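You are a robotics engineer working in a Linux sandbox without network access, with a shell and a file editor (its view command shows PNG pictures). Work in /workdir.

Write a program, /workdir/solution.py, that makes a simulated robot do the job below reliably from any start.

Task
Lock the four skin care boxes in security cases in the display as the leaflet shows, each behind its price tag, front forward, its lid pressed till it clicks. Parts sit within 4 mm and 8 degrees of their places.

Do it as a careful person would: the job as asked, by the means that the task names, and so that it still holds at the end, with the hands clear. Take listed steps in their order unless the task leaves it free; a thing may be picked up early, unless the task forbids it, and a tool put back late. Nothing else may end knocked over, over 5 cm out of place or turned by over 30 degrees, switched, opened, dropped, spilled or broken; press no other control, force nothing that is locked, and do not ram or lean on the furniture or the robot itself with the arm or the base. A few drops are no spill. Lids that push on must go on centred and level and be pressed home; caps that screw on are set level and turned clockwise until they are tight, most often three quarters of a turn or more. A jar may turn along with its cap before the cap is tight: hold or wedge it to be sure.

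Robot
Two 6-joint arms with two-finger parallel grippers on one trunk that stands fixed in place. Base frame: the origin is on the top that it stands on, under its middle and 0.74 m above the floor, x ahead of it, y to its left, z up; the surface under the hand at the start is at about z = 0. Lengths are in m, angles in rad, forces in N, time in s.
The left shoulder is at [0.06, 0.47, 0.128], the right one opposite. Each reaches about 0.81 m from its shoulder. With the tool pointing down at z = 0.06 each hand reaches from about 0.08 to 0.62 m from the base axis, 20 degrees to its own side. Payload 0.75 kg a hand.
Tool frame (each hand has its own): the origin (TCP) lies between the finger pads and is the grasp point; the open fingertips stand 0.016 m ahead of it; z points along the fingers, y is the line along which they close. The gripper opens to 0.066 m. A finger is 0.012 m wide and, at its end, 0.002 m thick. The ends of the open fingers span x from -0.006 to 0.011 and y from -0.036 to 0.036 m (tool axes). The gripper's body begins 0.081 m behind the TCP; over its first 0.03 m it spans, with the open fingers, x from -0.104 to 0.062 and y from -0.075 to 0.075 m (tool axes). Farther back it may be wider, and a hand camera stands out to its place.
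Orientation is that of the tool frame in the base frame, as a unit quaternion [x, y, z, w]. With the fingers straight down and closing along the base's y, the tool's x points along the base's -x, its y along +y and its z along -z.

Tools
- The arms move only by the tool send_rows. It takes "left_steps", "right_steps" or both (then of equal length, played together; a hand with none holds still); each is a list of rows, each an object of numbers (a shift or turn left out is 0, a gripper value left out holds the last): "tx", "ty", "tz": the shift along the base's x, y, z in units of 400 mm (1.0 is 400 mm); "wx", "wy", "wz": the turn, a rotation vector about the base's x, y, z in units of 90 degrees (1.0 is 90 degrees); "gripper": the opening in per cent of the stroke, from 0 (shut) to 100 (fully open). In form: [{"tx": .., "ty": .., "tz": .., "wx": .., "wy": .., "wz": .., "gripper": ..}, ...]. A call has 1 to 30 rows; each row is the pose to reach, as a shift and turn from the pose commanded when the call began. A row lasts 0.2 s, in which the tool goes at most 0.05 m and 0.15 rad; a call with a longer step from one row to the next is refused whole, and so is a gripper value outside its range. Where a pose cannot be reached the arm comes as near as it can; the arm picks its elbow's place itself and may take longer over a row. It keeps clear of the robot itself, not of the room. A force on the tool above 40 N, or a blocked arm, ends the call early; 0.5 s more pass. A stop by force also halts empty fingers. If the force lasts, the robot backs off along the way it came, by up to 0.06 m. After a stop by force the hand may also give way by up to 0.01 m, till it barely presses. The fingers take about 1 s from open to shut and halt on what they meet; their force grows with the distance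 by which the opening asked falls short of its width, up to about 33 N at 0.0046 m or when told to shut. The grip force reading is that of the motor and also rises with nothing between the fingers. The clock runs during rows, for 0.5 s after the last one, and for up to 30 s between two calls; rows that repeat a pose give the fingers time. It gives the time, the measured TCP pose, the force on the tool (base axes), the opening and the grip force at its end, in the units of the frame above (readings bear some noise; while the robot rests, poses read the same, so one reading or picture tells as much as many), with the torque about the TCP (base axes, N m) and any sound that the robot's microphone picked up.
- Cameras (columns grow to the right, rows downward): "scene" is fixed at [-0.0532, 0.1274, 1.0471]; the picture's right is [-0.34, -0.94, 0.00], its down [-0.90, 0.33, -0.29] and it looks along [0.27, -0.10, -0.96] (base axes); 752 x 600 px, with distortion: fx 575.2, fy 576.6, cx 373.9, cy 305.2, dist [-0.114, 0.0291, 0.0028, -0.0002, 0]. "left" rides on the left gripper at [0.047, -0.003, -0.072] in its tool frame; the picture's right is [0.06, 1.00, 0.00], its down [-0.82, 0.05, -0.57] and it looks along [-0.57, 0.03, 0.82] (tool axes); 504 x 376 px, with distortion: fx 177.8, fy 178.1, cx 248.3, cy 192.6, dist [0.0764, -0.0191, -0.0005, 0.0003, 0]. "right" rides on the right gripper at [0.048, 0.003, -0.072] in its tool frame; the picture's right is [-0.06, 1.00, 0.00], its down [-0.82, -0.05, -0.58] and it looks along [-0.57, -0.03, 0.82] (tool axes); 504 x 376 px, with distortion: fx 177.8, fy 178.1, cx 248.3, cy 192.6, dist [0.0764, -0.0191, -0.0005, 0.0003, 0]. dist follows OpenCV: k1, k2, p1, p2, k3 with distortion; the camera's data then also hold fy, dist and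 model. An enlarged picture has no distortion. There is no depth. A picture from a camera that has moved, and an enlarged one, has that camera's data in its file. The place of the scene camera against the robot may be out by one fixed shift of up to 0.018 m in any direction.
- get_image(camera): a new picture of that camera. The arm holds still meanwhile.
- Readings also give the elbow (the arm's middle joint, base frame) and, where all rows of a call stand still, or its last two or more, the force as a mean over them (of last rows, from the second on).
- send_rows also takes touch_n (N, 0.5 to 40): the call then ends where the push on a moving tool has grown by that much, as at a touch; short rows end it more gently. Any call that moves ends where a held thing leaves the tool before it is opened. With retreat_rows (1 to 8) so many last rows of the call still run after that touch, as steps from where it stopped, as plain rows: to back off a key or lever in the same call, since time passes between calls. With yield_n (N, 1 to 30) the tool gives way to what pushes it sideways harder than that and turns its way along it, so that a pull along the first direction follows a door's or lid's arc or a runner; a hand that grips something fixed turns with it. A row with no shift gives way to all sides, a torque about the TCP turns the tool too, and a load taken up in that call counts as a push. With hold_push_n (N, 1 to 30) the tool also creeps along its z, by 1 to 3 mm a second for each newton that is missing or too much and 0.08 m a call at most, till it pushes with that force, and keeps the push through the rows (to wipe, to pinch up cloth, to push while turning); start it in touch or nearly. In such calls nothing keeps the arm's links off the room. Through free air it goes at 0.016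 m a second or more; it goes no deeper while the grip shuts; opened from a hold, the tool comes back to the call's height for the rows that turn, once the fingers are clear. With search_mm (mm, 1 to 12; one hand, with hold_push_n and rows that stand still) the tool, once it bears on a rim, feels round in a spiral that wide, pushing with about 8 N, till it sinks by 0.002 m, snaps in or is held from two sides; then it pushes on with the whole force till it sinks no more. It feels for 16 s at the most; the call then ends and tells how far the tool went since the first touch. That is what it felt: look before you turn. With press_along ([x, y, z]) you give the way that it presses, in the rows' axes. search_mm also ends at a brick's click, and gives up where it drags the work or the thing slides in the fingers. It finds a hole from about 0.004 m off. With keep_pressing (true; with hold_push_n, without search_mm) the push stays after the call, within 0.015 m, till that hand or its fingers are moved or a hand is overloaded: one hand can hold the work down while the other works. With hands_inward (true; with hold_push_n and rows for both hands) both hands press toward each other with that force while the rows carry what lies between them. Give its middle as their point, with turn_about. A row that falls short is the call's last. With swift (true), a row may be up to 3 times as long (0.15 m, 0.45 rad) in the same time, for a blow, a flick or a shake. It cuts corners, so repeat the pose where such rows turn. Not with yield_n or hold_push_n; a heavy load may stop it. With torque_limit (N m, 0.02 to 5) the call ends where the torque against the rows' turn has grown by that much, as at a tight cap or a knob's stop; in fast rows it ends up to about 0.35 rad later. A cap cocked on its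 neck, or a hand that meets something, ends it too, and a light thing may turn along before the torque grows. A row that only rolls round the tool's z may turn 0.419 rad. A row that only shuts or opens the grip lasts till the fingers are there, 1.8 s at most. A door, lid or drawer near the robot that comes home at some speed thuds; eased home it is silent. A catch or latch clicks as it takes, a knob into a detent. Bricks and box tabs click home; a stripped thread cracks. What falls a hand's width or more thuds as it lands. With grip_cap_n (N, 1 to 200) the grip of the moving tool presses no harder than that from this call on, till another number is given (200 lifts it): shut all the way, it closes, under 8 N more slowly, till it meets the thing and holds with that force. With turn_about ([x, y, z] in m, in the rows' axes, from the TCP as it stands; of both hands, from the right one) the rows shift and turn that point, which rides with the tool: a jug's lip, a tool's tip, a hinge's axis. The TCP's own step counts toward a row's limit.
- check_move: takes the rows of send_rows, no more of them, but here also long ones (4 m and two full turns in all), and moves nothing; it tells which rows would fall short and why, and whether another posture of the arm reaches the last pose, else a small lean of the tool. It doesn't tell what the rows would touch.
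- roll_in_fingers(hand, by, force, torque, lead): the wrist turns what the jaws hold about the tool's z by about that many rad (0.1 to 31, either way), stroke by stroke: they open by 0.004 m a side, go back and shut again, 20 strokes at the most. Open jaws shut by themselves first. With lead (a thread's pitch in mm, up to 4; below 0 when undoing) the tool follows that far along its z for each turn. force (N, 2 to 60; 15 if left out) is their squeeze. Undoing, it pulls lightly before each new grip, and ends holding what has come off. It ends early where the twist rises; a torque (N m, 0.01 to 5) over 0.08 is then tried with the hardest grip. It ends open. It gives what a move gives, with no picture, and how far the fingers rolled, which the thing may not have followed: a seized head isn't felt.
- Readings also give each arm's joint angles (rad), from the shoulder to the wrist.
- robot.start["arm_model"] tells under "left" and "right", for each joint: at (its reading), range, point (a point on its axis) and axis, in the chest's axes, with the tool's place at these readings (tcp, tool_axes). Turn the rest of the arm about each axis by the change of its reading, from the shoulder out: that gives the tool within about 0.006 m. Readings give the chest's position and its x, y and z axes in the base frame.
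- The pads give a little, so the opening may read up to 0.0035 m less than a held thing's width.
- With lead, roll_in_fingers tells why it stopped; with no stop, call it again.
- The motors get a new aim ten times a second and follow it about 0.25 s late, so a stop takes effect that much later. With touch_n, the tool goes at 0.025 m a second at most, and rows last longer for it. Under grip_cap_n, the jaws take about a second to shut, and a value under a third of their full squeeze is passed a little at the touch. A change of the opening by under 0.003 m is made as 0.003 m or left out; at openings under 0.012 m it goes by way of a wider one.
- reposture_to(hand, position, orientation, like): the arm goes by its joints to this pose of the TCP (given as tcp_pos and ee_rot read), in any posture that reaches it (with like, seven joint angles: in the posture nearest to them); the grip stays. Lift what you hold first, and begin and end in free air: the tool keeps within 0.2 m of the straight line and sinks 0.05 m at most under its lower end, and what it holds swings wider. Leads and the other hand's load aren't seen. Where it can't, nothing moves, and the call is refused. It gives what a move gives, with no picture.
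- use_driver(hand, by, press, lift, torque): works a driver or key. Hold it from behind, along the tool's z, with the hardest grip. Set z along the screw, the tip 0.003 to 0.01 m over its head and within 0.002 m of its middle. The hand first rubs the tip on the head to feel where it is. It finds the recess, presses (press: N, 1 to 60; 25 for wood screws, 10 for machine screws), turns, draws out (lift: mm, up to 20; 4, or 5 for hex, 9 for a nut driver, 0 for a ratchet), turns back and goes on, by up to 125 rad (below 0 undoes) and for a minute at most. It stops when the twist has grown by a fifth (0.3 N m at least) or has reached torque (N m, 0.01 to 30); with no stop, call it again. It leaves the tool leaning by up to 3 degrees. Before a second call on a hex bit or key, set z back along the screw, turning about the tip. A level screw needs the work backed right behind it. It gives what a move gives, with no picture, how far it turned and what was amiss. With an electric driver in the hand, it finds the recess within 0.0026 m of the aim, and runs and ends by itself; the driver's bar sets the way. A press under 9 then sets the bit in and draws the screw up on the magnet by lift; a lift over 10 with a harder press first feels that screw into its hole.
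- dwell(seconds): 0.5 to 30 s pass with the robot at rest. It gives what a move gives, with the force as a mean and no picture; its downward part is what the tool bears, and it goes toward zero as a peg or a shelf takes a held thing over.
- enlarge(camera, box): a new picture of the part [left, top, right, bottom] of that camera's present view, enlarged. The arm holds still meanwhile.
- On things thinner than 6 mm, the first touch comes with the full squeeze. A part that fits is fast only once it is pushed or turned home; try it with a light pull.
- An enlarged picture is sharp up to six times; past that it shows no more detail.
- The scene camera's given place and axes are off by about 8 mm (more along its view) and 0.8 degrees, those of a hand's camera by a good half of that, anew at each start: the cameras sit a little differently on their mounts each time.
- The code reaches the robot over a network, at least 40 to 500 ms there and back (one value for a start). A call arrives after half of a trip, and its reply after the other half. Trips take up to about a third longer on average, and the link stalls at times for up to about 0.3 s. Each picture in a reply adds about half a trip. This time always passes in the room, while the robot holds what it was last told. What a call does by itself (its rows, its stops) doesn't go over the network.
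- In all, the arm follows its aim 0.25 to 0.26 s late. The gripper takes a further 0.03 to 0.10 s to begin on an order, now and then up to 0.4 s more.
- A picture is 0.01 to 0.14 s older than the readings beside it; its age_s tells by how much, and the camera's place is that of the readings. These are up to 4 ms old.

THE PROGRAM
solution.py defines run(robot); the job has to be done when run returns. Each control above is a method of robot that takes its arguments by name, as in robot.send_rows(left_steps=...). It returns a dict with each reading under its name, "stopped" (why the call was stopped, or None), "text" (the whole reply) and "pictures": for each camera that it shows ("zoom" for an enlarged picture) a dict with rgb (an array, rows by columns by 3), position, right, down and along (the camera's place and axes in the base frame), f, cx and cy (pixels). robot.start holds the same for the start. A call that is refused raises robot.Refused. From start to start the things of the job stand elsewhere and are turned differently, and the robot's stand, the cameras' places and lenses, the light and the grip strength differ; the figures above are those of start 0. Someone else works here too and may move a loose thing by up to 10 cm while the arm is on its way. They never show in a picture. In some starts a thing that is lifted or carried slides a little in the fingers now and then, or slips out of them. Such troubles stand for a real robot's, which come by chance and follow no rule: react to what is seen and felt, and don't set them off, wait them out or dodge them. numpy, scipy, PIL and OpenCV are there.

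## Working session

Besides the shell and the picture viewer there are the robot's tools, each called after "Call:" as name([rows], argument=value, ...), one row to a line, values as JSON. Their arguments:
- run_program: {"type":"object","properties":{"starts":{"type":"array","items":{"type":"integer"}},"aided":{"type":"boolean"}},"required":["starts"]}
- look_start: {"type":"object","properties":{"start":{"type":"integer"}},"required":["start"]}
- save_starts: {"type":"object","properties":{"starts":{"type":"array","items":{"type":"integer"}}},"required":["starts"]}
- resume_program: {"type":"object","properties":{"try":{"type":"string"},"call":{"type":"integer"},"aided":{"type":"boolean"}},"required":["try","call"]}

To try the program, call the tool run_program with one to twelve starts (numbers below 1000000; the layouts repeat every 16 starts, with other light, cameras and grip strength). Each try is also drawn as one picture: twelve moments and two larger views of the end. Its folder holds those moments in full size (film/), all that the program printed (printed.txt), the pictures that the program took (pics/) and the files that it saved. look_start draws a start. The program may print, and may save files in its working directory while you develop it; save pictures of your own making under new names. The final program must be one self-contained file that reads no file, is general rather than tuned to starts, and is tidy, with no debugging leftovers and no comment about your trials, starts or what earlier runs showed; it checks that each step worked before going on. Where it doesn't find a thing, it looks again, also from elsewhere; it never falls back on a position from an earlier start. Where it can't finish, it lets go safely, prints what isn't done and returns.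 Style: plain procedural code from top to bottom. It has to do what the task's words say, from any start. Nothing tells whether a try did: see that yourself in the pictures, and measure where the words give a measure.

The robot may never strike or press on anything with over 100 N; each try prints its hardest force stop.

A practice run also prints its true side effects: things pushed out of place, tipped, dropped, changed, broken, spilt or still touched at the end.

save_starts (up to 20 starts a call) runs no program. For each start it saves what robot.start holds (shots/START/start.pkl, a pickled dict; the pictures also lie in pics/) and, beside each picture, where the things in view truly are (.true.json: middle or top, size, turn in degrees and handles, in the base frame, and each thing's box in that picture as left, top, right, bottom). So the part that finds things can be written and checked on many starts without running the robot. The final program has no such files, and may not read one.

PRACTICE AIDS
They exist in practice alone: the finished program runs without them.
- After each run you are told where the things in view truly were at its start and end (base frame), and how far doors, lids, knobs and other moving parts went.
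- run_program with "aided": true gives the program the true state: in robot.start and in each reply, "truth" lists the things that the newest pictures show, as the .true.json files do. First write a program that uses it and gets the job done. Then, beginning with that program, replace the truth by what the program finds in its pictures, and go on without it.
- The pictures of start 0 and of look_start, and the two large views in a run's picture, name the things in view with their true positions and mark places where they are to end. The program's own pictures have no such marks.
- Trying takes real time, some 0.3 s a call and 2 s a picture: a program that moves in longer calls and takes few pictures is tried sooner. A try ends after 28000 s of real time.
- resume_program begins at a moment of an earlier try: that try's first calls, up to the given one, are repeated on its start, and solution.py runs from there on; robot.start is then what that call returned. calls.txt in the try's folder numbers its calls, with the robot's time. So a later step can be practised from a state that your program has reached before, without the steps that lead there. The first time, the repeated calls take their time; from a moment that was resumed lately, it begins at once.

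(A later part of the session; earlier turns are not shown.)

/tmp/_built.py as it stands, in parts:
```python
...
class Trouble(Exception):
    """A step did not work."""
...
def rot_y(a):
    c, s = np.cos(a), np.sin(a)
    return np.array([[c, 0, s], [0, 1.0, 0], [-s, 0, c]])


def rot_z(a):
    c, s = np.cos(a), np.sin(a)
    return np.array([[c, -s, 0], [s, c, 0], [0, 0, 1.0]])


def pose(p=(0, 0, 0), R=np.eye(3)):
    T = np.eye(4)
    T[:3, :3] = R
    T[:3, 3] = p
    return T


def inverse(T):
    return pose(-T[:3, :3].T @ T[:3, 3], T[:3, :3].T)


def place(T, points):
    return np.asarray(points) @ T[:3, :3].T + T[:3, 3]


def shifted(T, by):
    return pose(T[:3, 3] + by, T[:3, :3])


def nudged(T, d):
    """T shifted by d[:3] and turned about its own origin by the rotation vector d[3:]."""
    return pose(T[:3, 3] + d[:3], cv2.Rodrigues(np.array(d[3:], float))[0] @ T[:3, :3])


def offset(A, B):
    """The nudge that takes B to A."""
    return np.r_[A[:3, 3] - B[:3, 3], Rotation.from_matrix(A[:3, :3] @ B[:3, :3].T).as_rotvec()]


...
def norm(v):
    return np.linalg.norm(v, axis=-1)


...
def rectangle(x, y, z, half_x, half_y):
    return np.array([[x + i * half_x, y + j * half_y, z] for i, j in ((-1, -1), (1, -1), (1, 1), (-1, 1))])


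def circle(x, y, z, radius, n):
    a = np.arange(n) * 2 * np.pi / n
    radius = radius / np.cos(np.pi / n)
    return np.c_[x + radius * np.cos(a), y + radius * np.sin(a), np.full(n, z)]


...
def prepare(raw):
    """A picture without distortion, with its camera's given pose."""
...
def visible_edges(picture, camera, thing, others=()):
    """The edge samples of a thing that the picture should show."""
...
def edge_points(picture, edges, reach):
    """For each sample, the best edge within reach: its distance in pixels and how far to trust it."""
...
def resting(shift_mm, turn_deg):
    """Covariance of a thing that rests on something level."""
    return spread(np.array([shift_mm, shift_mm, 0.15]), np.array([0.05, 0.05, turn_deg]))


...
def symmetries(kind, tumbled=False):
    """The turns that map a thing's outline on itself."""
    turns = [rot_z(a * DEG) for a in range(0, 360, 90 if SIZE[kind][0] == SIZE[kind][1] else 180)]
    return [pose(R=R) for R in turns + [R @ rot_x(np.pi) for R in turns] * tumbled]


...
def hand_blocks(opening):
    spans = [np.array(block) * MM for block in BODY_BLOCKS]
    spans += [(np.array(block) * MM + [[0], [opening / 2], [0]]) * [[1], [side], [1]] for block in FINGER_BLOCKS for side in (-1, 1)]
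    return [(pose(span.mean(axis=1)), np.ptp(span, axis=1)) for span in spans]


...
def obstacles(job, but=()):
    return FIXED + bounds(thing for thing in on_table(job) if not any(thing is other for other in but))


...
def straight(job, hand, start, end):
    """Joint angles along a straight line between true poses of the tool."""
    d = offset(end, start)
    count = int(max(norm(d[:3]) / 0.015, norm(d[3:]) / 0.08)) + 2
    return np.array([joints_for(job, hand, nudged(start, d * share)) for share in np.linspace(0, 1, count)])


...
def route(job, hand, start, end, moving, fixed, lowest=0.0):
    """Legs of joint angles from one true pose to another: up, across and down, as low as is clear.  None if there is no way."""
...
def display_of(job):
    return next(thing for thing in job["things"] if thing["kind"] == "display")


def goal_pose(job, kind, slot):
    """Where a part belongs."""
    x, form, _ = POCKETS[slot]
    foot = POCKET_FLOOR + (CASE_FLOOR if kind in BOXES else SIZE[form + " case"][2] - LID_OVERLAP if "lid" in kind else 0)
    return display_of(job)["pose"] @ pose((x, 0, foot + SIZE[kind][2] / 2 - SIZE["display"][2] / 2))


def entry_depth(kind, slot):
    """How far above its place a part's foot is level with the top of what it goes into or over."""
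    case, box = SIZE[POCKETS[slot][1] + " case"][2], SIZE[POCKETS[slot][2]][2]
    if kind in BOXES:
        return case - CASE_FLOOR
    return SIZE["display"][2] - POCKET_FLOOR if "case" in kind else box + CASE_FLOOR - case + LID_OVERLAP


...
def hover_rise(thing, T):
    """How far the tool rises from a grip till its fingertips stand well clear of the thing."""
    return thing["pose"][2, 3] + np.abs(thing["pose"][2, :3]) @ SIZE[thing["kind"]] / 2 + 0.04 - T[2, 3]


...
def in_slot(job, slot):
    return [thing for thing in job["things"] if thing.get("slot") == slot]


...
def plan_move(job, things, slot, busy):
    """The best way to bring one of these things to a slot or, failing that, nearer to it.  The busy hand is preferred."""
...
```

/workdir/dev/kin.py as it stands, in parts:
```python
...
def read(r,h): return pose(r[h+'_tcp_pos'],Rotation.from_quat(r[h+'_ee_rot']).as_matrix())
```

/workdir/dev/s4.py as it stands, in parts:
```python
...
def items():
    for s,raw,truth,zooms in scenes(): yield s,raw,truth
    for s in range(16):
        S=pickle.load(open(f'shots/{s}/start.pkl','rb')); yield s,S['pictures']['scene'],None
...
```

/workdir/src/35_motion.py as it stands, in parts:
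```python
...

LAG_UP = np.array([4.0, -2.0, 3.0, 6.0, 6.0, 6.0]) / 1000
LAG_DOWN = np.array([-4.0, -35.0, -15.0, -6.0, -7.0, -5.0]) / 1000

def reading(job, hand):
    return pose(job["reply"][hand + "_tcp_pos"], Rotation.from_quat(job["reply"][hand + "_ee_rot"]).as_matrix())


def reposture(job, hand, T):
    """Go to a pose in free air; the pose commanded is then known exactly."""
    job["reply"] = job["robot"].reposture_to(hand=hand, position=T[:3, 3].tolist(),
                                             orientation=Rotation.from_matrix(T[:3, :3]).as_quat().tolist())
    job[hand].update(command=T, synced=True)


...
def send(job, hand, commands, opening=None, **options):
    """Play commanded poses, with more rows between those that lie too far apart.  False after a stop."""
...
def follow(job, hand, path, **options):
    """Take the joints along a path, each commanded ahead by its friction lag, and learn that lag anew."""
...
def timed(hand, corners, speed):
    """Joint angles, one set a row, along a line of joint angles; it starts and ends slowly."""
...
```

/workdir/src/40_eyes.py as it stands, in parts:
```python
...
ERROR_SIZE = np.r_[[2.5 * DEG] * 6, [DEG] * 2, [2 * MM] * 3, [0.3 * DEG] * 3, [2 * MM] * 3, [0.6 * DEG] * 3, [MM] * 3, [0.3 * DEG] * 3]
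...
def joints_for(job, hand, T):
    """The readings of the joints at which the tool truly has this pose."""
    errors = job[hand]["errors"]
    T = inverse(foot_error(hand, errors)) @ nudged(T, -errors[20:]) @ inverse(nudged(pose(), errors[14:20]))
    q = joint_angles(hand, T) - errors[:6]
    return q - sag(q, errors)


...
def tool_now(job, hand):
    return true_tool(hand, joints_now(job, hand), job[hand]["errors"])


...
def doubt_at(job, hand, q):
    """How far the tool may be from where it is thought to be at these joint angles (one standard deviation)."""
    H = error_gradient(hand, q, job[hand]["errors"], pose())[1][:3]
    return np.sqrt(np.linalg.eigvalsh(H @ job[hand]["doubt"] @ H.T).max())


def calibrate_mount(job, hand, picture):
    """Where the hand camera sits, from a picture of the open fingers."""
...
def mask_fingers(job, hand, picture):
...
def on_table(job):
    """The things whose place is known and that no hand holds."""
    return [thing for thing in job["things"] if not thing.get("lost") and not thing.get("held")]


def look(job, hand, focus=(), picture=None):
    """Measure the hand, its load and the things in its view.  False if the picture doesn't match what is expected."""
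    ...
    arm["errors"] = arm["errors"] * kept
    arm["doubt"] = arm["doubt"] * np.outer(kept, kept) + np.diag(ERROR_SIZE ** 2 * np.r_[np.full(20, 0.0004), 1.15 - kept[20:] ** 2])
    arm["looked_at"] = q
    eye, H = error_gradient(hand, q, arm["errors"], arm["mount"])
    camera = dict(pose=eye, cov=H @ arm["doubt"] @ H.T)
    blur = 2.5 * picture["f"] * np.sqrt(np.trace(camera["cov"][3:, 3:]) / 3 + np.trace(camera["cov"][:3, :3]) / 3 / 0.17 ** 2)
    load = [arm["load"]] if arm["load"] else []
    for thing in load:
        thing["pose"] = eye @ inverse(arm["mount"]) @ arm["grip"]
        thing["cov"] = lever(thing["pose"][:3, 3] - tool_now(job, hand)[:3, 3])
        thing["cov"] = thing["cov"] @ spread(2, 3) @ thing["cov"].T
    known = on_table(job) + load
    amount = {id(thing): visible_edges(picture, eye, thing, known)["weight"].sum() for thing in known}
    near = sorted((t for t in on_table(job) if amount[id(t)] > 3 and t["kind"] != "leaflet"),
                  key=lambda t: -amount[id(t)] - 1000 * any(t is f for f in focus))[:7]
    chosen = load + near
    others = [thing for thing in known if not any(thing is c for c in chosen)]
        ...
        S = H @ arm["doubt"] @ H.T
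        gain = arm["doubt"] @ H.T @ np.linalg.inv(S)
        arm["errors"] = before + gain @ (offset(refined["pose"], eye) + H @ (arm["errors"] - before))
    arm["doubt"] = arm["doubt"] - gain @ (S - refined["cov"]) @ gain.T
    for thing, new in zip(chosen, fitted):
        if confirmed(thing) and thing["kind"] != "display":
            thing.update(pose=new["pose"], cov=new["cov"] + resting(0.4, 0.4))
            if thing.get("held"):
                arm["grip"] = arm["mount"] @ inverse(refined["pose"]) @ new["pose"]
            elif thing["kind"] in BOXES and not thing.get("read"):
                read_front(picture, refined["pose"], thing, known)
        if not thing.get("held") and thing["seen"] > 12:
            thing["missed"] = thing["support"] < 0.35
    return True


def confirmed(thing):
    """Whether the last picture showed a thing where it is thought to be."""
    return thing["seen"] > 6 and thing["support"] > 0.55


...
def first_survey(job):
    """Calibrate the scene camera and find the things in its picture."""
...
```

```bash
cd /workdir; python - <<'E'
s=open('src/40_eyes.py').read()
s=s.replace('''thing["pose"] = eye @ inverse(arm["mount"]) @ arm["grip"]''','''thing["pose"] = eye @ inverse(arm["grip"] @ arm["mount"])''')
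s=s.replace('''arm["grip"] = arm["mount"] @ inverse(refined["pose"]) @ new["pose"]''','''arm["grip"] = inverse(new["pose"]) @ refined["pose"] @ inverse(arm["mount"])''')
open('src/40_eyes.py','w').write(s)
s=open('src/35_motion.py').read()
s=s.replace('[4.0, -2.0, 3.0, 6.0, 6.0, 6.0]','[3.0, -2.0, 1.0, 3.0, 5.0, 3.0]').replace('[-4.0, -35.0, -15.0, -6.0, -7.0, -5.0]','[-3.0, -36.0, -15.0, -3.0, -4.0, -3.0]')
open('src/35_motion.py','w').write(s)
E
cat > src/60_act.py <<'E'


# ---------------------------------------------------------------- taking and setting down

def other_hand(hand):
    return HANDS[1 - HANDS.index(hand)]


def move(job, hand, path, **options):
    if not follow(job, hand, path, **options):
        raise Trouble("the %s arm was stopped: %s" % (hand, job["reply"]["stopped"]))


def glide(job, hand, T, speed=0.06, **options):
    """Straight to a true pose nearby."""
    move(job, hand, timed(hand, straight(job, hand, tool_now(job, hand), T), speed), **options)


def travel(job, hand, T, opening=None):
    """To a true pose, over whatever stands between."""
    arm = job[hand]
    moving = hand_blocks(max(job["reply"][hand + "_width"], opening or 0))
    moving += [(inverse(arm["grip"]), SIZE[arm["load"]["kind"]])] if arm["load"] else []
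    legs = route(job, hand, tool_now(job, hand), T, moving, obstacles(job))
    if legs is None:
        raise Trouble("no clear way for the %s arm" % hand)
    arm["parked"] = False
    if legs:
        move(job, hand, np.concatenate([timed(hand, leg, 0.17) for leg in legs]), opening=opening)


def parking(hand):
    side = np.sign(SHOULDER[hand][1])
    return pose((0.14, 0.7 * side, 0.3), rot_z(1.2 * side) @ rot_y(np.pi))


def park(job, hand):
    """Out of the way of the other arm and of the scene camera."""
    if not job[hand]["parked"]:
        moving, now = hand_blocks(STROKE), tool_now(job, hand)
        legs = route(job, hand, now, parking(hand), moving, obstacles(job), 0.2)
        if legs is None:
            glide(job, hand, shifted(now, UP * max(0, 0.22 - now[2, 3])))
            reposture(job, hand, parking(hand))
        elif legs:
            move(job, hand, np.concatenate([timed(hand, leg, 0.2) for leg in legs]))
        job[hand]["parked"] = True


def set_opening(job, hand, opening):
    send(job, hand, [job[hand]["command"]], opening=opening)
    return job["reply"][hand + "_width"]


def see(job, hand, thing, also=()):
    """Look, and make sure that a thing is where it is thought to be."""
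    if not look(job, hand, [thing, *also]) or not confirmed(thing):
        raise Trouble("the %s is not seen where it was" % thing["kind"])


def pick(job, plan):
    hand, thing, grip, width = plan["hand"], plan["thing"], plan["grip"], plan["width"]
    arm = job[hand]
    park(job, other_hand(hand))
    rise = hover_rise(thing, thing["pose"] @ grip)
    for _ in range(4):
        unsure = doubt_at(job, hand, joints_for(job, hand, thing["pose"] @ grip)) > 3.5 * MM
        travel(job, hand, shifted(thing["pose"] @ grip, UP * (rise + 0.04 * unsure)), min(STROKE, width + 0.02))
        see(job, hand, thing)
        miss = offset(tool_now(job, hand), shifted(thing["pose"] @ grip, UP * rise))
        if norm(miss[:3]) < 4 * MM and norm(miss[3:]) < 3 * DEG:
            break
    glide(job, hand, thing["pose"] @ grip, 0.09)
    see(job, hand, thing)
    miss = offset(tool_now(job, hand), thing["pose"] @ grip)
    if norm(miss[:3]) > 2 * MM or norm(miss[3:]) > 2 * DEG:
        glide(job, hand, thing["pose"] @ grip)
    held = set_opening(job, hand, 0)
    if not -4.5 * MM < held - width < 2 * MM:
        raise Trouble("the fingers did not close on the " + thing["kind"])
    thing["held"] = True
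    arm.update(load=thing, grip=pose(grip[:3, 3], grip[:3, :3]), width=width)
    arm["grip"][:3, 3] += grip[:3, :3] @ ([1, 0, 1] * ((inverse(grip) @ inverse(thing["pose"]) @ tool_now(job, hand))[:3, 3]))


def foot_miss(thing, T):
    """How far the corners of a thing's foot lie sideways from where they would at this pose."""
    size = SIZE[thing["kind"]] / 2
    corners = rectangle(0, 0, -size[2], size[0], size[1])
    return norm((place(thing["pose"], corners) - place(T, corners))[:, :2]).max()


def seat_of(job, plan, slot):
    """The planned goal, moved to where the slot's case truly stands."""
    goal = plan["goal"]
    for case in in_slot(job, slot)[:1]:
        nominal = goal_pose(job, case["kind"], slot)
        d = min((offset(case["pose"] @ S, nominal) for S in symmetries(case["kind"])), key=lambda d: abs(d[5]))
        goal = nudged(goal, d * [1, 1, 0, 0, 0, 1])
    return goal


def line_up(job, plan, slot, height, within):
    """Bring the held thing straight over its seat at this height, by looking and correcting."""
    hand, thing = plan["hand"], plan["thing"]
    for _ in range(5):
        glide(job, hand, shifted(seat_of(job, plan, slot), UP * height) @ job[hand]["grip"])
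        see(job, hand, thing, in_slot(job, slot) + [display_of(job)])
        miss = offset(thing["pose"], shifted(seat_of(job, plan, slot), UP * height))
        if foot_miss(thing, seat_of(job, plan, slot)) < within and norm(miss[3:5]) < 1.2 * DEG and abs(miss[2]) < 2.5 * MM:
            return
        within += 0.2 * MM
    raise Trouble("the %s does not line up with its place" % thing["kind"])


def let_go(job, hand, T):
    """Open the fingers and take the load to rest at this pose."""
    arm = job[hand]
    set_opening(job, hand, min(STROKE, arm["width"] + 0.012))
    arm["load"].update(held=False, pose=T, cov=resting(1.2, 2))
    arm["load"] = None


def put(job, plan, slot):
    hand, thing = plan["hand"], plan["thing"]
    arm, entry = job[hand], 0 if plan.get("detour") else entry_depth(thing["kind"], slot)
    travel(job, hand, shifted(plan["goal"], UP * (entry + 0.015)) @ arm["grip"])
    see(job, hand, thing, in_slot(job, slot) + [display_of(job)])
    if plan.get("detour"):
        glide(job, hand, shifted(plan["goal"], UP * 0.5 * MM) @ arm["grip"], 0.04)
        let_go(job, hand, plan["goal"])
    else:
        line_up(job, plan, slot, entry + 4 * MM, 1.1 * MM)
        line_up(job, plan, slot, entry - 6 * MM, 2.5 * MM)
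        if "lid" in thing["kind"]:
            press(job, plan, slot)
        else:
            glide(job, hand, shifted(seat_of(job, plan, slot), UP * (7.5 * MM if thing["kind"] in BOXES else 0.7 * MM)) @ arm["grip"])
        let_go(job, hand, seat_of(job, plan, slot))
        thing["slot"] = slot
    now = tool_now(job, hand)
    glide(job, hand, shifted(now, UP * hover_rise(thing, now)), 0.12)
    see(job, hand, thing, in_slot(job, slot))


def press(job, plan, slot):
    hand = plan["hand"]
    line_up(job, plan, slot, LID_OVERLAP + 2 * MM, 1.1 * MM)
    for push in (4, 10, 18, 28):
        job["reply"] = job["robot"].send_rows(**{hand + "_steps": [{}] * 10}, hold_push_n=push)
        print(job["reply"]["text"])
        look(job, hand, [plan["thing"]])
    job[hand].update(command=reading(job, hand), synced=False)
E
cat > src/90_main.py <<'E'


# ---------------------------------------------------------------- the job

def begin(robot):
    job = dict(robot=robot, reply=robot.start, things=[])
    for hand in HANDS:
        job[hand] = dict(errors=np.zeros(len(ERROR_SIZE)), doubt=np.diag(ERROR_SIZE ** 2), looked_at=np.zeros(6), load=None,
                         lag_up=LAG_UP.copy(), lag_down=LAG_DOWN.copy(), touching=False, parked=True)
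        reposture(job, hand, parking(hand))
    first_survey(job)
    latest, job["reply"] = job["reply"], robot.start
    for hand in HANDS:
        picture = prepare(robot.start["pictures"][hand])
        calibrate_mount(job, hand, picture)
        look(job, hand, picture=mask_fingers(job, hand, picture))
    job["reply"] = latest
    return job


def run(robot):
    job = begin(robot)
    busy = "left"
    for stage, slots in (("case", (0, 1, 2, 3)), ("box", (2, 1, 0, 3)), ("lid", (1, 2, 3, 0))):
        for slot in slots:
            kind = POCKETS[slot][2] if stage == "box" else POCKETS[slot][1] + " " + stage
            while not any(thing["kind"] == kind for thing in in_slot(job, slot)):
                plan = plan_move(job, [t for t in on_table(job) if t["kind"] == kind and "slot" not in t], slot, busy)
                busy = plan["hand"]
                pick(job, plan)
                put(job, plan, slot)
    for hand in HANDS:
        park(job, hand)
E
cat > dev/harness.py <<'E'


# ================= development harness
import pickle, time, traceback, os, sys
np.set_printoptions(precision=3,suppress=True,linewidth=170)
_LOG=open('log.txt','w'); _N=[0]; _JOB=[None]
def log(*a): print(*a,file=_LOG); _LOG.flush()
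def fmt(d): return '['+' '.join('%5.1f'%v for v in d[:3]/MM)+' |'+' '.join('%5.2f'%v for v in d[3:]/DEG)+']'
def _draw(picture,camera,things,scale=2,gain=1.3):
    im=np.clip(picture['rgb']*gain,0,255).astype(np.uint8)[:,:,::-1].copy()
    im[picture['free']==0]=im[picture['free']==0]//2+np.array([60,0,0],np.uint8)
    im=cv2.resize(im,None,fx=scale,fy=scale,interpolation=cv2.INTER_CUBIC)
    for t in things:
        e=visible_edges(picture,camera,t,things)
        if len(e['uv'])==0: continue
        d,tr=edge_points(picture,e,2)
        for u,dd,w in zip(e['uv'],d,tr):
            cv2.circle(im,tuple(np.rint(((u+0.5)*scale-0.5)*16).astype(int)),18,(0,255,0) if w>0.3 and abs(dd)<1.2 else (0,0,255),-1,cv2.LINE_AA,4)
    return im
class _Rec:
    def __init__(s,r): s._r=r; s.start=r.start; s.Refused=r.Refused; s.n=0; s.moves=[]
    def __getattr__(s,name):
        def call(**kw):
            s.n+=1; r=getattr(s._r,name)(**kw)
            if 'clock' in r and 'left_tcp_pos' in r:
                s.clock=r['clock']; s.moves.append((s.n,name,kw,{k:v for k,v in r.items() if k not in('pictures','truth')}))
                extra=[l for l in r['text'].split('\n') if l.split(':')[0] not in r or 'sound' in l]
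                if r.get('stopped') or extra: log('   #%d t=%.0f'%(s.n,r['clock']),name,'STOPPED' if r.get('stopped') else '',r.get('stopped') or '',' / '.join(extra)[:400])
            if r.get('truth'): s.truth=r['truth']
            s.last=r
            return r
        return call
def _wrap(name,before=None,after=None):
    f=globals()[name]
    def g(*a,**k):
        c=before(*a,**k) if before else None
        r=f(*a,**k)
        if after: after(c,r,*a,**k)
        return r
    globals()[name]=g
def _state(job): return {k:({a:b for a,b in v.items() if a!='picture'} if k in HANDS else v) for k,v in job.items() if k not in('robot','reply')}|dict(reply={k:v for k,v in job['reply'].items() if k!='pictures'})
def _look0(job,hand,focus=(),picture=None,**k):
    _JOB[0]=job; return tool_now(job,hand),pickle.dumps(_state(job)),job[hand].get('grip'),time.process_time()
def _look1(c,ok,job,hand,focus=(),picture=None,**k):
    _N[0]+=1; arm=job[hand]; R=job['robot']; os.makedirs('looks',exist_ok=True)
    things=on_table(job)+([arm['load']] if arm['load'] else [])
    s='  L%03d #%d t=%.0f %s %s %.1fs arm%s'%(_N[0],R.n,job['reply']['clock'],hand[0],'ok' if ok else 'FAIL',time.process_time()-c[3],fmt(offset(tool_now(job,hand),c[0])))
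    if arm['load']:
        s+=' inhand'+fmt(offset(inverse(arm['grip']),inverse(c[2])))
        if _GOAL: s+=' goal'+fmt(offset(arm['load']['pose'],seat_of(job,*_GOAL) if not _GOAL[0].get('detour') else _GOAL[0]['goal']))
    s+=' '+' '.join('%s%s:%.2f/%.0f'%('*' if t.get('held') else '',''.join(w[0] for w in t['kind'].split()),t['support'],t['seen']) for t in things if t.get('seen',0)>3)
    log(s)
    cv2.imwrite('looks/%03d.jpg'%_N[0],_draw(arm['picture'],arm['eye']['pose'],things))
    P=arm['picture']; pickle.dump((c[1],hand,dict({k:P[k] for k in('free','f','centre','given','barrel')},rgb=P['rgb'].astype(np.float16)),[[i for i,t in enumerate(job['things']) if t is f][0] for f in focus],getattr(R,'truth',None)),open('looks/%03d.pkl'%_N[0],'wb'))
_wrap('look',_look0,_look1)
_GOAL=[]
def _pick0(job,plan,*a,**k):
    _GOAL[:]=[]; t=plan['thing']; R=job['robot']
    log('PICK #%d t=%.0f'%(R.n,job['reply']['clock']),t['kind'],t['pose'][:3,3],plan['hand'],'tilt %.0f cost %.1f'%(np.degrees(np.arcsin((t['pose']@plan['grip'])[2,0])),plan['cost']),'DETOUR %s'%plan['goal'][:3,3] if plan.get('detour') else '','read' if t.get('read') else '')
    pickle.dump(_state(job),open('state_%03d.pkl'%R.n,'wb'))
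_wrap('pick',_pick0,lambda c,r,job,plan,*a,**k: log('  gripped %.1f force %.0f'%(job['reply'][plan['hand']+'_width']/MM,job['reply'][plan['hand']+'_grip_force'])))
def _put0(job,plan,slot): _GOAL[:]=[plan,slot]
def _put1(c,r,job,plan,slot): log('  PUT slot',slot,fmt(offset(plan['thing']['pose'],plan['goal'])))
_wrap('put',_put0,_put1)
_T=Trouble.__init__
def _trouble(s,*a): log('  TROUBLE',*a); _T(s,*a)
Trouble.__init__=_trouble
_run=run
def run(robot):
    R=_Rec(robot)
    try: _run(R)
    except Exception: print(traceback.format_exc()[-700:]); log(traceback.format_exc())
    pickle.dump(R.moves,open('moves.pkl','wb'))
    if _JOB[0]: pickle.dump(_state(_JOB[0]),open('state_end.pkl','wb'))
E
cat > build.sh <<'E'
#!/bin/sh
cd /workdir
if [ "$1" = final ]; then cat src/*.py > solution.py; else cat src/*.py dev/harness.py $2 > solution.py; fi
python -m py_compile solution.py && wc -l solution.py
E
chmod +x build.sh; ./build.sh
```

```text
1412 solution.py
```

Call:
run_program(starts=[17,18], aided=true)

```text
start 17: the program ran to its end; ended at 272 s after 191 calls; force stops 0; side effects: none; picture: runs/008_start17/film.png
truly, at the start (base frame, m): tall security case middle [0.339, 0.383, 0.043], turned 133.0 degrees; serum box middle [0.115, -0.245, 0.049], turned -80.0 degrees; wide security case middle [0.407, 0.199, 0.025], turned -114.0 degrees; night cream box middle [0.299, -0.35, 0.031], turned -92.0 degrees; wide security case middle [0.328, -0.074, 0.025], turned -75.0 degrees; day cream box middle [0.33, 0.059, 0.031], turned -172.0 degrees; tall security case middle [0.223, -0.211, 0.043], turned -120.0 degrees; sun fluid box middle [0.395, 0.309, 0.049], turned -42.0 degrees; tall lock lid middle [0.302, 0.136, 0.017],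 turned -81.0 degrees; wide lock lid middle [0.117, 0.225, 0.017], turned -99.0 degrees; wide lock lid middle [0.077, -0.326, 0.017], turned -71.0 degrees; tall lock lid middle [0.279, -0.44, 0.017], turned 43.0 degrees; security case leaflet middle [0.537, -0.127, 0.133], turned -71.0 degrees; shelf divider middle [0.285, -0.85, 0.037], turned -90.0 degrees
truly, at the end (base frame, m): tall security case middle [0.214, 0.126, 0.051], turned 90.0 degrees; serum box middle [0.215, 0.125, 0.061], turned -91.0 degrees; wide security case middle [0.216, 0.053, 0.033], turned 90.0 degrees; wide security case middle [0.216, -0.034, 0.033], turned -90.0 degrees; day cream box middle [0.215, -0.033, 0.043], turned -90.0 degrees; tall security case middle [0.214, -0.107, 0.051], turned 0.0 degrees; sun fluid box middle [0.213, -0.108, 0.061], turned -90.0 degrees; tall lock lid middle [0.302, 0.136, 0.017], turned -81.0 degrees; wide lock lid middle [0.216, 0.053, 0.067], turned -90.0 degrees; wide lock lid middle [0.077, -0.326, 0.017], turned -71.0 degrees; tall lock lid middle [0.279, -0.44, 0.017], turned 43.0 degrees
 -0.12]
right_moment: [0.0, 0.0, 0.0]
right_width: 0.0461
right_grip_force: 0.1
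right_joint angles: [-1.234, -0.365, 0.0, 1.695, -0.014, 1.834, -0.028]
right_elbow: [0.043, -0.422, 0.4302]
left joints allow a turn about the tool's z of: [2.618, -3.316]
chest position: [-0.0, -0.0002, 0.1281]
chest axes: [[1.0, 0.0, 0.0001], [0.0, 1.0, 0.0], [-0.0001, 0.0, 1.0]]
clock: 247.4
left_tcp_pos: [0.2153, 0.0488, 0.0807]
left_ee_rot: [0.705, 0.709, -0.01, 0.011]
left_force: [-2.4, 3.7, 18.2]
left_mean force: [-1.32, 2.87, 18.27]
left_moment: [0.23, 0.13, 0.1]
left_width: 0.0533
left_grip_force: 33.1
left_joint angles: [1.213, 0.367, 0.0, 1.567, 0.01, 1.182, -0.358]
left_elbow: [0.1169, 0.3169, 0.387]
right_tcp_pos: [0.1354, -0.6931, 0.3015]
right_ee_rot: [0.568, 0.823, 0.002, -0.013]
right_force: [0.9, -0.3, 0.0]
right_mean force: [-0.02, -0.7, 0.05]
right_moment: [-0.01, -0.02, -0.01]
right_width: 0.0461
right_grip_force: 0.0
right_joint angles: [-1.234, -0.365, 0.0, 1.695, -0.014, 1.834, -0.028]
right_elbow: [0.043, -0.422, 0.4302]
left joints allow a turn about the tool's z of: [2.618, -3.316]
chest position: [-0.0, -0.0002, 0.1281]
chest axes: [[1.0, 0.0, 0.0001], [0.0, 1.0, 0.0], [-0.0001, 0.0, 1.0]]
clock: 250.2
left_tcp_pos: [0.2153, 0.0487, 0.0795]
left_ee_rot: [0.704, 0.71, -0.012, 0.014]
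left_force: [-3.7, 7.8, 29.0]
left_mean force: [-2.74, 7.65, 28.14]
left_moment: [0.41, 0.34, 0.12]
left_width: 0.0533
left_grip_force: 32.9
left_joint angles: [1.213, 0.363, 0.0, 1.576, 0.012, 1.168, -0.356]
left_elbow: [0.117, 0.3178, 0.387]
right_tcp_pos: [0.1354, -0.6931, 0.3016]
right_ee_rot: [0.568, 0.823, 0.002, -0.013]
right_force: [-0.4, -0.4, -0.7]
right_mean force: [0.19, -0.45, 0.06]
right_moment: [-0.01, 0.02, -0.01]
right_width: 0.0461
right_grip_force: 0.1
right_joint angles: [-1.234, -0.365, 0.0, 1.695, -0.014, 1.834, -0.028]
right_elbow: [0.0432, -0.4209, 0.43]
left joints allow a turn about the tool's z of: [2.618, -3.316]
chest position: [-0.0, -0.0002, 0.1281]
chest axes: [[1.0, 0.0, 0.0002], [0.0, 1.0, 0.0], [-0.0002, 0.0, 1.0]]
heard: snap
Traceback (most recent call last):
  File "solution.py", line 1409, in run
    try: _run(R)
         ~~~~^^^
  File "solution.py", line 1335, in run
    pick(job, plan)
    ~~~~^^^^^^^^^^^
  File "solution.py", line 1375, in g
    r=f(*a,**k)
  File "solution.py", line 1232, in pick
    raise Trouble("the fingers did not close on the " + thing["kind"])
<run_path>.Trouble: the fingers did not close on the wide lid

start 18: the program ran to its end; ended at 162 s after 118 calls; force stops 0; side effects: none; picture: runs/008_start18/film.png
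truly, at the start (base frame, m): tall security case middle [0.372, 0.374, 0.043], turned -52.0 degrees; serum box middle [0.262, -0.201, 0.049], turned 58.0 degrees; wide security case middle [0.394, 0.216, 0.025], turned 42.0 degrees; night cream box middle [0.383, -0.353, 0.031], turned -91.0 degrees; wide security case middle [0.372, -0.015, 0.025], turned -104.0 degrees; day cream box middle [0.379, 0.098, 0.031], turned -82.0 degrees; tall security case middle [0.343, -0.216, 0.043], turned -109.0 degrees; sun fluid box middle [0.419, 0.301, 0.049], turned -85.0 degrees; tall lock lid middle [0.142, 0.16, 0.017], turned 119.0 degrees; wide lock lid middle [0.224, 0.351, 0.017], turned -125.0 degrees; wide lock lid middle [0.297, -0.328, 0.017], turned -121.0 degrees; tall lock lid middle [0.297, -0.433, 0.017], turned -86.0 degrees; security case leaflet middle [0.621, 0.089, 0.133], turned -100.0 degrees
truly, at the end (base frame, m): tall security case middle [0.265, 0.127, 0.051], turned 0.0 degrees; serum box middle [0.262, -0.201, 0.049], turned 58.0 degrees; wide security case middle [0.266, 0.054, 0.033], turned 90.0 degrees; night cream box middle [0.267, 0.053, 0.043], turned -90.0 degrees; wide security case middle [0.265, -0.034, 0.033], turned -90.0 degrees; day cream box middle [0.265, -0.035, 0.043], turned -90.0 degrees; tall security case middle [0.266, -0.107, 0.051], turned 0.0 degrees; sun fluid box middle [0.419, 0.301, 0.049], turned -85.0 degrees; tall lock lid middle [0.142, 0.16, 0.017], turned 119.0 degrees; wide lock lid middle [0.224, 0.351, 0.017], turned -125.0 degrees; wide lock lid middle [0.297, -0.328, 0.017], turned -121.0 degrees; tall lock lid middle [0.297, -0.433, 0.017], turned -86.0 degrees; security case leaflet middle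 [0.621, 0.089, 0.133], turned -100.0 degrees
Traceback (most recent call last):
  File "solution.py", line 1409, in run
    try: _run(R)
         ~~~~^^^
  File "solution.py", line 1336, in run
    put(job, plan, slot)
    ~~~^^^^^^^^^^^^^^^^^
  File "solution.py", line 1375, in g
    r=f(*a,**k)
  File "solution.py", line 1295, in put
    see(job, hand, thing, in_slot(job, slot))
    ~~~^^^^^^^^^^^^^^^^^^^^^^^^^^^^^^^^^^^^^^
  File "solution.py", line 1210, in see
    raise Trouble("the %s is not seen where it was" % thing["kind"])
<run_path>.Trouble: the night cream is not seen where it was
```

```bash
cd /workdir; cut -c1-260 runs/008_start17/log.txt | head -70
```

```text
  L001 #10 t=0 l ok 0.2s arm[  1.5   1.7  -0.5 | 0.09  0.07 -0.25] dc:1.00/46 sf:0.98/30 tl:0.83/54 wc:0.91/56 tc:0.94/55 wc:0.58/26
  L002 #10 t=0 r ok 0.2s arm[  2.7   2.7  -0.2 | 0.39 -0.79 -0.12] nc:0.45/16 tl:1.00/3
PICK #10 t=5 tall case [0.339 0.387 0.043] left tilt 0 cost 0.0  
  L003 #12 t=14 l ok 0.1s arm[ -0.8   2.5   0.4 | 0.70 -0.03 -0.24] d:0.62/35 sf:1.00/45 wc:0.81/41 tc:0.90/67
  L004 #14 t=16 l ok 0.1s arm[  0.1  -0.2  -0.6 |-0.11 -0.14  0.14] sf:0.93/60 wc:0.68/43 tc:0.82/72
  gripped 41.3 force 33
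  L005 #17 t=23 l ok 0.1s arm[ -1.7  -0.7  -1.1 |-0.08 -0.11 -0.16] inhand[  0.7   0.0  -0.2 |-0.01  0.43 -0.03] goal[ -2.0  -0.4  31.9 | 0.30 -0.19 -0.18] d:0.76/266 s:0.78/34 nc:0.82/21 dc:1.00/21 tl:1.00/66 wc:0.10/20 tc:0.60/23 *tc:0.89/61
  L006 #19 t=24 l ok 0.1s arm[ -0.0  -0.1  -0.2 |-0.02  0.07  0.08] inhand[  0.0   0.0   0.0 |-0.05  0.02  0.04] goal[ -0.3   0.0  21.0 | 0.06  0.08 -0.24] d:0.72/289 s:0.74/29 nc:0.80/21 dc:1.00/21 tl:1.00/69 wc:0.00/15 tc:0.53/22 *tc:0.92/61
  L007 #21 t=26 l ok 0.1s arm[  0.2   0.1   0.1 | 0.07 -0.15 -0.08] inhand[  0.1  -0.0  -0.0 | 0.03  0.15 -0.06] goal[ -0.0   0.1  11.5 | 0.03  0.05  0.05] d:0.76/293 s:0.77/28 nc:0.73/18 dc:0.97/22 tl:1.00/71 wc:0.00/11 tc:0.48/21 *tc:1.00/22
  L008 #25 t=29 l ok 0.1s arm[ -0.1  -0.1   0.0 |-0.18 -0.01 -0.01] d:0.87/292 s:0.82/32 nc:0.83/20 tl:1.00/62 wc:0.33/27 tc:0.53/23 tc:1.00/36
  PUT slot 0 [ -0.2   0.2  -0.0 | 0.00 -0.00  0.02]
PICK #25 t=29 wide case [0.408 0.201 0.025] left tilt -0 cost 1.0  
  L009 #27 t=35 l ok 0.1s arm[ -0.5  -0.7   1.0 | 0.21  0.20 -0.07] sf:1.00/38 tl:1.00/9 wc:0.94/99
  L010 #29 t=37 l ok 0.0s arm[ -0.1  -0.4  -0.3 | 0.03 -0.15  0.02] sf:0.89/28 wc:0.91/98
  gripped 47.3 force 33
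  L011 #33 t=47 l ok 0.1s arm[ -0.4   0.1   0.1 |-0.03 -0.05  0.15] inhand[  0.2   0.0  -0.3 | 0.03  0.10  0.12] goal[ -0.5  -0.4  32.0 | 0.11  0.11  0.01] d:0.70/236 s:0.85/31 nc:0.72/19 dc:0.90/54 tl:0.92/24 tl:0.61/13 tc:0.61/22 *wc:0.96/89
  L012 #35 t=48 l ok 0.1s arm[ -0.1  -0.1  -0.1 | 0.05  0.09  0.02] inhand[  0.0  -0.0   0.0 | 0.08  0.02  0.02] goal[ -0.5  -0.4  21.5 | 0.17  0.28 -0.00] d:0.68/249 s:0.77/29 nc:0.70/17 dc:0.87/51 tl:0.90/20 tl:1.00/6 tc:0.63/11 *wc:0.96/89
  L013 #37 t=49 l ok 0.1s arm[ -0.1   0.2  -0.3 |-0.11  0.00 -0.02] inhand[  0.0   0.0   0.1 |-0.01  0.11 -0.05] goal[ -0.4  -0.2  11.7 | 0.09  0.19  0.02] d:0.78/250 s:0.80/26 nc:0.72/15 dc:0.91/42 tl:0.93/19 tl:1.00/6 tc:0.73/10 *wc:0.97/37
  L014 #41 t=53 l ok 0.1s arm[  0.1   0.1  -0.0 | 0.01  0.02 -0.08] d:0.89/284 s:0.83/36 nc:0.83/24 dc:0.89/62 tl:1.00/27 wc:1.00/52 tc:0.65/29
  PUT slot 1 [ -0.4  -0.1   0.1 |-0.00  0.00 -0.00]
PICK #41 t=53 wide case [ 0.329 -0.074  0.025] right tilt 0 cost 1.0  
  L015 #45 t=67 r ok 0.1s arm[ -0.9  -0.6   1.0 | 0.83  0.27  0.06] d:0.59/231 dc:0.94/35 sf:0.99/32 wl:0.95/26 tl:1.00/23 wc:0.88/17 wc:0.91/89
  L016 #47 t=69 r ok 0.1s arm[ -0.0   0.1  -0.6 |-0.07  0.11 -0.08] d:0.55/222 dc:1.00/42 sf:1.00/28 wl:0.91/25 tl:1.00/20 wc:1.00/18 wc:0.85/99
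  L017 #49 t=71 r ok 0.1s arm[  0.1  -0.2  -0.2 |-0.04 -0.02  0.00] d:0.45/139 dc:1.00/53 sf:1.00/15 wl:0.72/24 tl:1.00/10 wc:0.96/21 wc:0.92/100
  gripped 47.3 force 33
  L018 #52 t=76 r ok 0.1s arm[ -1.3   0.9  -0.5 | 0.25  0.33  0.08] inhand[  0.1   0.0  -0.1 | 0.09  0.09  0.04] goal[ -3.1   1.1  32.0 | 0.05  0.37 -0.16] d:0.74/228 sf:0.95/14 wl:1.00/18 tl:0.99/29 wc:0.90/38 tc:0.90/21 *wc:0.97/91
  L019 #54 t=77 r ok 0.1s arm[  0.0  -0.3   0.4 |-0.02 -0.06 -0.07] inhand[ -0.0   0.0  -0.0 |-0.11 -0.02  0.02] goal[  0.0  -0.1  22.7 |-0.27  0.24 -0.27] d:0.72/236 sf:1.00/13 wl:1.00/16 tl:1.00/31 wc:1.00/38 tc:0.96/21 *wc:0.96/91
  L020 #56 t=78 r ok 0.1s arm[ -0.1   0.3  -0.1 |-0.09  0.04  0.02] inhand[ -0.1   0.0   0.2 |-0.11 -0.10  0.01] goal[  0.2  -0.2  11.2 | 0.06  0.22  0.03] d:0.62/247 sf:1.00/12 wl:0.97/17 tl:1.00/31 wc:1.00/38 tc:0.97/12 *wc:0.97/39
  L021 #60 t=82 r ok 0.1s arm[  0.1  -0.0   0.4 | 0.05 -0.01 -0.10] d:0.71/273 sf:1.00/30 wl:0.99/28 tl:1.00/32 wc:1.00/36 tc:0.98/20 wc:1.00/52
  PUT slot 2 [ -0.1  -0.4   0.0 | 0.00  0.00  0.09]
PICK #60 t=82 tall case [ 0.225 -0.212  0.043] right tilt 0 cost 0.0  
  L022 #62 t=87 r ok 0.1s arm[ -0.1  -0.9   1.9 | 0.54  0.08 -0.00] d:0.88/113 s:1.00/29 nc:1.00/25 wl:0.73/17 tc:0.96/67
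  L023 #64 t=89 r ok 0.1s arm[ -0.4   0.5  -0.5 |-0.02  0.21 -0.01] d:0.88/93 s:1.00/23 nc:0.98/29 wl:1.00/12 tc:0.87/72
  gripped 41.4 force 32
  L024 #67 t=96 r ok 0.1s arm[ -0.5  -0.4  -0.6 | 0.06 -0.20  0.15] inhand[  0.9  -0.1  -0.6 | 0.34  0.12  0.35] goal[ -0.2  -1.2  32.8 | 0.05 -0.47 -0.30] d:0.63/255 dc:0.77/12 sf:0.84/31 wl:1.00/15 tl:1.00/24 wc:1.00/25 wc:0.91/36 *tc:0.89/62
  L025 #69 t=97 r ok 0.1s arm[  0.2   0.1   0.0 |-0.05  0.03 -0.13] inhand[  0.0   0.0   0.1 |-0.09  0.03 -0.00] goal[  1.5  -0.6  21.5 | 0.04 -0.13 -0.30] d:0.59/278 dc:0.80/13 sf:0.96/25 wl:0.94/15 tl:1.00/24 wc:1.00/25 wc:0.95/37 *tc:0.92/62
  L026 #71 t=98 r ok 0.1s arm[ -0.1   0.2  -0.3 | 0.01  0.01 -0.06] inhand[ -0.0  -0.1   0.0 | 0.01 -0.03  0.00] goal[ -0.3  -0.5  20.3 |-0.25  0.20 -0.04] d:0.64/278 sf:0.81/18 wl:0.98/16 tl:1.00/25 wc:1.00/26 tc:0.90/15 wc:0.94/38 *tc:0.92/62
  L027 #73 t=100 r ok 0.1s arm[ -0.1  -0.0   0.1 |-0.04 -0.00  0.04] inhand[ -0.1  -0.1   0.1 | 0.23 -0.08  0.05] goal[ -0.8  -0.4  11.8 | 0.03 -0.13  0.24] d:0.65/284 sf:0.97/14 wl:0.95/18 tl:1.00/25 wc:1.00/26 tc:0.92/15 wc:0.95/39 *tc:0.92/24
  L028 #77 t=104 r ok 0.1s arm[  0.2  -0.5   0.2 | 0.08 -0.13 -0.03] d:0.69/283 sf:0.99/29 wl:0.99/25 tl:1.00/24 wc:0.95/24 tc:1.00/36 wc:1.00/34
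  PUT slot 3 [ -0.1  -0.2  -0.0 | 0.00  0.00  0.07]
PICK #77 t=104 day cream [0.331 0.061 0.03 ] left tilt 0 cost 0.0  read
  L029 #81 t=119 l ok 0.1s arm[ -0.2  -0.4   0.5 | 0.27 -0.09 -0.00] d:0.42/151 dc:0.83/50 tl:0.98/49 wc:1.00/34 tc:1.00/9 wc:1.00/19
  L030 #83 t=121 l ok 0.1s arm[ -0.1  -0.1  -0.5 | 0.00 -0.04  0.12] d:0.41/156 dc:0.84/58 tl:0.92/37 wc:0.98/39 wc:0.82/21
  gripped 39.3 force 33
  L031 #86 t=127 l ok 0.1s arm[ -0.0   0.3   0.2 |-0.25 -0.08 -0.14] inhand[  0.2   0.0   0.4 |-0.01  0.12 -0.21] goal[ -0.4  -0.2  61.0 |-0.17 -0.00  0.29] d:0.97/90 s:0.62/17 nc:0.87/25 tl:0.98/14 wc:1.00/17 tc:1.00/12 wc:1.00/13 *dc:0.94/46
  L032 #88 t=128 l ok 0.1s arm[ -0.0  -0.1  -0.3 | 0.11  0.03  0.01] inhand[ -0.0  -0.1   0.0 | 0.17 -0.11  0.02] goal[ -0.5  -0.4  50.9 |-0.16  0.20 -0.04] d:0.98/88 s:0.67/18 nc:0.88/26 tl:0.98/15 wc:1.00/16 tc:0.82/15 wc:1.00/13 *dc:0.97/45
  L033 #90 t=130 l ok 0.1s arm[ -0.0  -0.1   0.1 |-0.09 -0.04  0.01] inhand[ -0.0   0.1   0.0 |-0.14  0.03  0.03] goal[ -0.4  -0.5  40.4 | 0.02  0.10 -0.27] d:0.97/87 s:0.55/19 nc:0.86/27 tl:1.00/15 wc:1.00/15 tc:0.92/25 wc:1.00/13 *dc:0.95/46
  L034 #94 t=134 l ok 0.1s arm[ -0.1  -0.4   0.2 |-0.00  0.05  0.07] d:0.89/180 s:0.76/26 nc:0.88/27 dc:0.97/41 tl:0.96/15 tc:0.97/29 wc:1.00/27
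  PUT slot 2 [ -0.3   0.4  -0.0 |-0.00  0.00  0.21]
PICK #94 t=134 night cream [ 0.301 -0.353  0.03 ] right tilt -9 cost 0.3  read
  L035 #98 t=148 r ok 0.1s arm[ -0.2  -2.3   0.8 |-0.35 -0.10  0.15] d:0.39/69 nc:1.00/53 dc:0.25/16 sf:1.00/20 wl:0.42/13 tl:0.80/17 wl:0.92/26
  L036 #100 t=149 r ok 0.1s arm[  0.1   0.0   0.1 |-0.01 -0.05 -0.10] d:0.40/70 nc:1.00/53 dc:0.19/16 sf:1.00/20 wl:0.41/12 tl:0.82/17 wl:1.00/25
  L037 #102 t=151 r ok 0.1s arm[  0.3   0.2  -0.3 | 0.01  0.10  0.06] d:0.41/72 nc:0.98/61 dc:0.30/19 sf:1.00/18 wl:0.41/8 tl:0.80/18 tc:0.61/15
  gripped 39.3 force 32
  L038 #105 t=158 r ok 0.1s arm[ -0.3   1.8  -0.0 | 0.38  0.07 -0.13] inhand[  0.2   0.0   0.1 | 0.15  0.04  0.64] goal[ -0.3   1.9  57.2 |-0.24  0.22 -0.80] d:0.82/87 tl:1.00/9 wc:1.00/15 tc:0.84/11 *nc:1.00/47
  L039 #107 t=159 r ok 0.1s arm[  0.1  -0.2   0.1 |-0.03  0.01  0.02] inhand[ -0.1   0.1   0.0 |-0.21 -0.13 -0.08] goal[  0.8  -1.2  47.9 |-0.21  0.25  0.19] d:0.82/94 tl:1.00/8 wc:1.00/14 tc:0.87/15 wc:1.00/11 *nc:0.80/47
  L040 #109 t=160 r ok 0.1s arm[ -0.0   0.1   0.0 | 0.02 -0.01  0.01] inhand[  0.2   0.1  -0.2 | 0.11  0.18  0.31] goal[  0.1  -1.1  50.4 |-0.29 -0.02 -0.54] d:0.82/87 tl:1.00/8 wc:1.00/14 tc:0.82/14 wc:1.00/11 *nc:0.98/47
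  L041 #111 t=162 r ok 0.1s arm[  0.1  -0.2  -0.1 | 0.01  0.03 -0.10] inhand[ -0.1  -0.1   0.2 | 0.02 -0.06 -0.23] goal[ -1.0   1.6  53.5 | 0.52  0.11  0.51] d:0.85/88 tl:1.00/9 wc:1.00/15 tc:0.86/12 *nc:1.00/47
  L042 #113 t=163 r ok 0.1s arm[ -0.1   0.0  -0.3 |-0.03 -0.01  0.12] inhand[  0.2   0.1  -0.2 |-0.11  0.34  0.03] goal[ -1.2  -2.4  47.6 |-0.90  0.34  0.10] d:0.81/86 dc:0.51/4 tl:0.94/9 wc:1.00/13 tc:0.84/16 wc:1.00/11 *nc:0.98/47
  L043 #115 t=164 r ok 0.1s arm[ -0.0   0.1   0.1 | 0.03 -0.03 -0.01] inhand[ -0.1   0.0  -0.0 | 0.04 -0.31  0.17] goal[  0.2   0.9  51.0 | 0.49 -0.10 -0.06] d:0.84/88 tl:1.00/9 wc:1.00/14 tc:0.80/13 *nc:0.98/47
  L044 #117 t=166 r ok 0.1s arm[  0.0   0.2  -0.1 |-0.03 -0.01  0.01] inhand[  0.6  -0.4  -0.4 | 0.95  1.10 -0.25] goal[  0.4  -0.8  39.7 |-1.36 -0.86 -0.03] d:0.83/89 tl:0.86/8 wc:1.00/14 tc:1.00/27 wc:0.75/8 *nc:0.86/47
  L045 #119 t=167 r ok 0.1s arm[ -0.0  -0.1   0.1 | 0.03 -0.02  0.05] inhand[  0.6  -0.3  -0.6 | 0.62  0.77 -0.25] goal[  0.6  -1.2  40.4 |-0.87 -0.51  0.14] d:0.86/84 tl:1.00/9 wc:1.00/14 tc:1.00/17 wc:0.50/4 *nc:0.75/47
  L046 #123 t=171 r ok 0.1s arm[ -0.5  -0.4   0.4 | 0.02  0.03  0.11] d:0.79/163 nc:0.91/43 wl:0.94/8 tl:1.00/14 wc:1.00/39 tc:0.97/26
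  PUT slot 1 [ -0.1   0.2  -0.0 |-0.00  0.00 -0.41]
PICK #123 t=171 serum [ 0.116 -0.246  0.049] right tilt -27 cost 2.3  read
  L047 #125 t=175 r ok 0.1s arm[ -0.4  -0.5   0.2 |-0.37  0.23  0.02] d:0.60/94 s:1.00/63 nc:0.66/6 wl:0.83/16 tc:0.36/8
  L048 #127 t=177 r ok 0.1s arm[ -0.3  -0.3  -0.5 |-0.05 -0.11  0.17] d:0.68/69 s:0.99/71 nc:0.74/7 dc:0.42/5 wl:0.63/16 wl:0.89/9 tc:0.22/8
  gripped 33.0 force 33
  L049 #130 t=183 r ok 0.1s arm[  0.5   0.6   0.6 | 0.39 -0.08 -0.15] inhand[ -0.2   0.5   0.3 |-1.02  0.22 -0.17] goal[  0.0   1.1  99.7 | 0.27  0.75  0.45] d:0.93/39 sf:1.00/17 wl:1.00/48 tl:1.00/45 tc:1.00/17 *s:0.99/57
  L050 #132 t=184 r ok 0.1s arm[  0.6   0.1   0.0 | 0.07 -0.04 -0.05] inhand[ -0.0  -0.0  -0.2 | 0.11 -0.16  0.00] goal[  0.2  -0.4  84.9 |-0.15 -0.10 -0.01] d:0.90/46 sf:0.97/14 wl:1.00/49 tl:1.00/50 tc:1.00/18 *s:0.98/57
```

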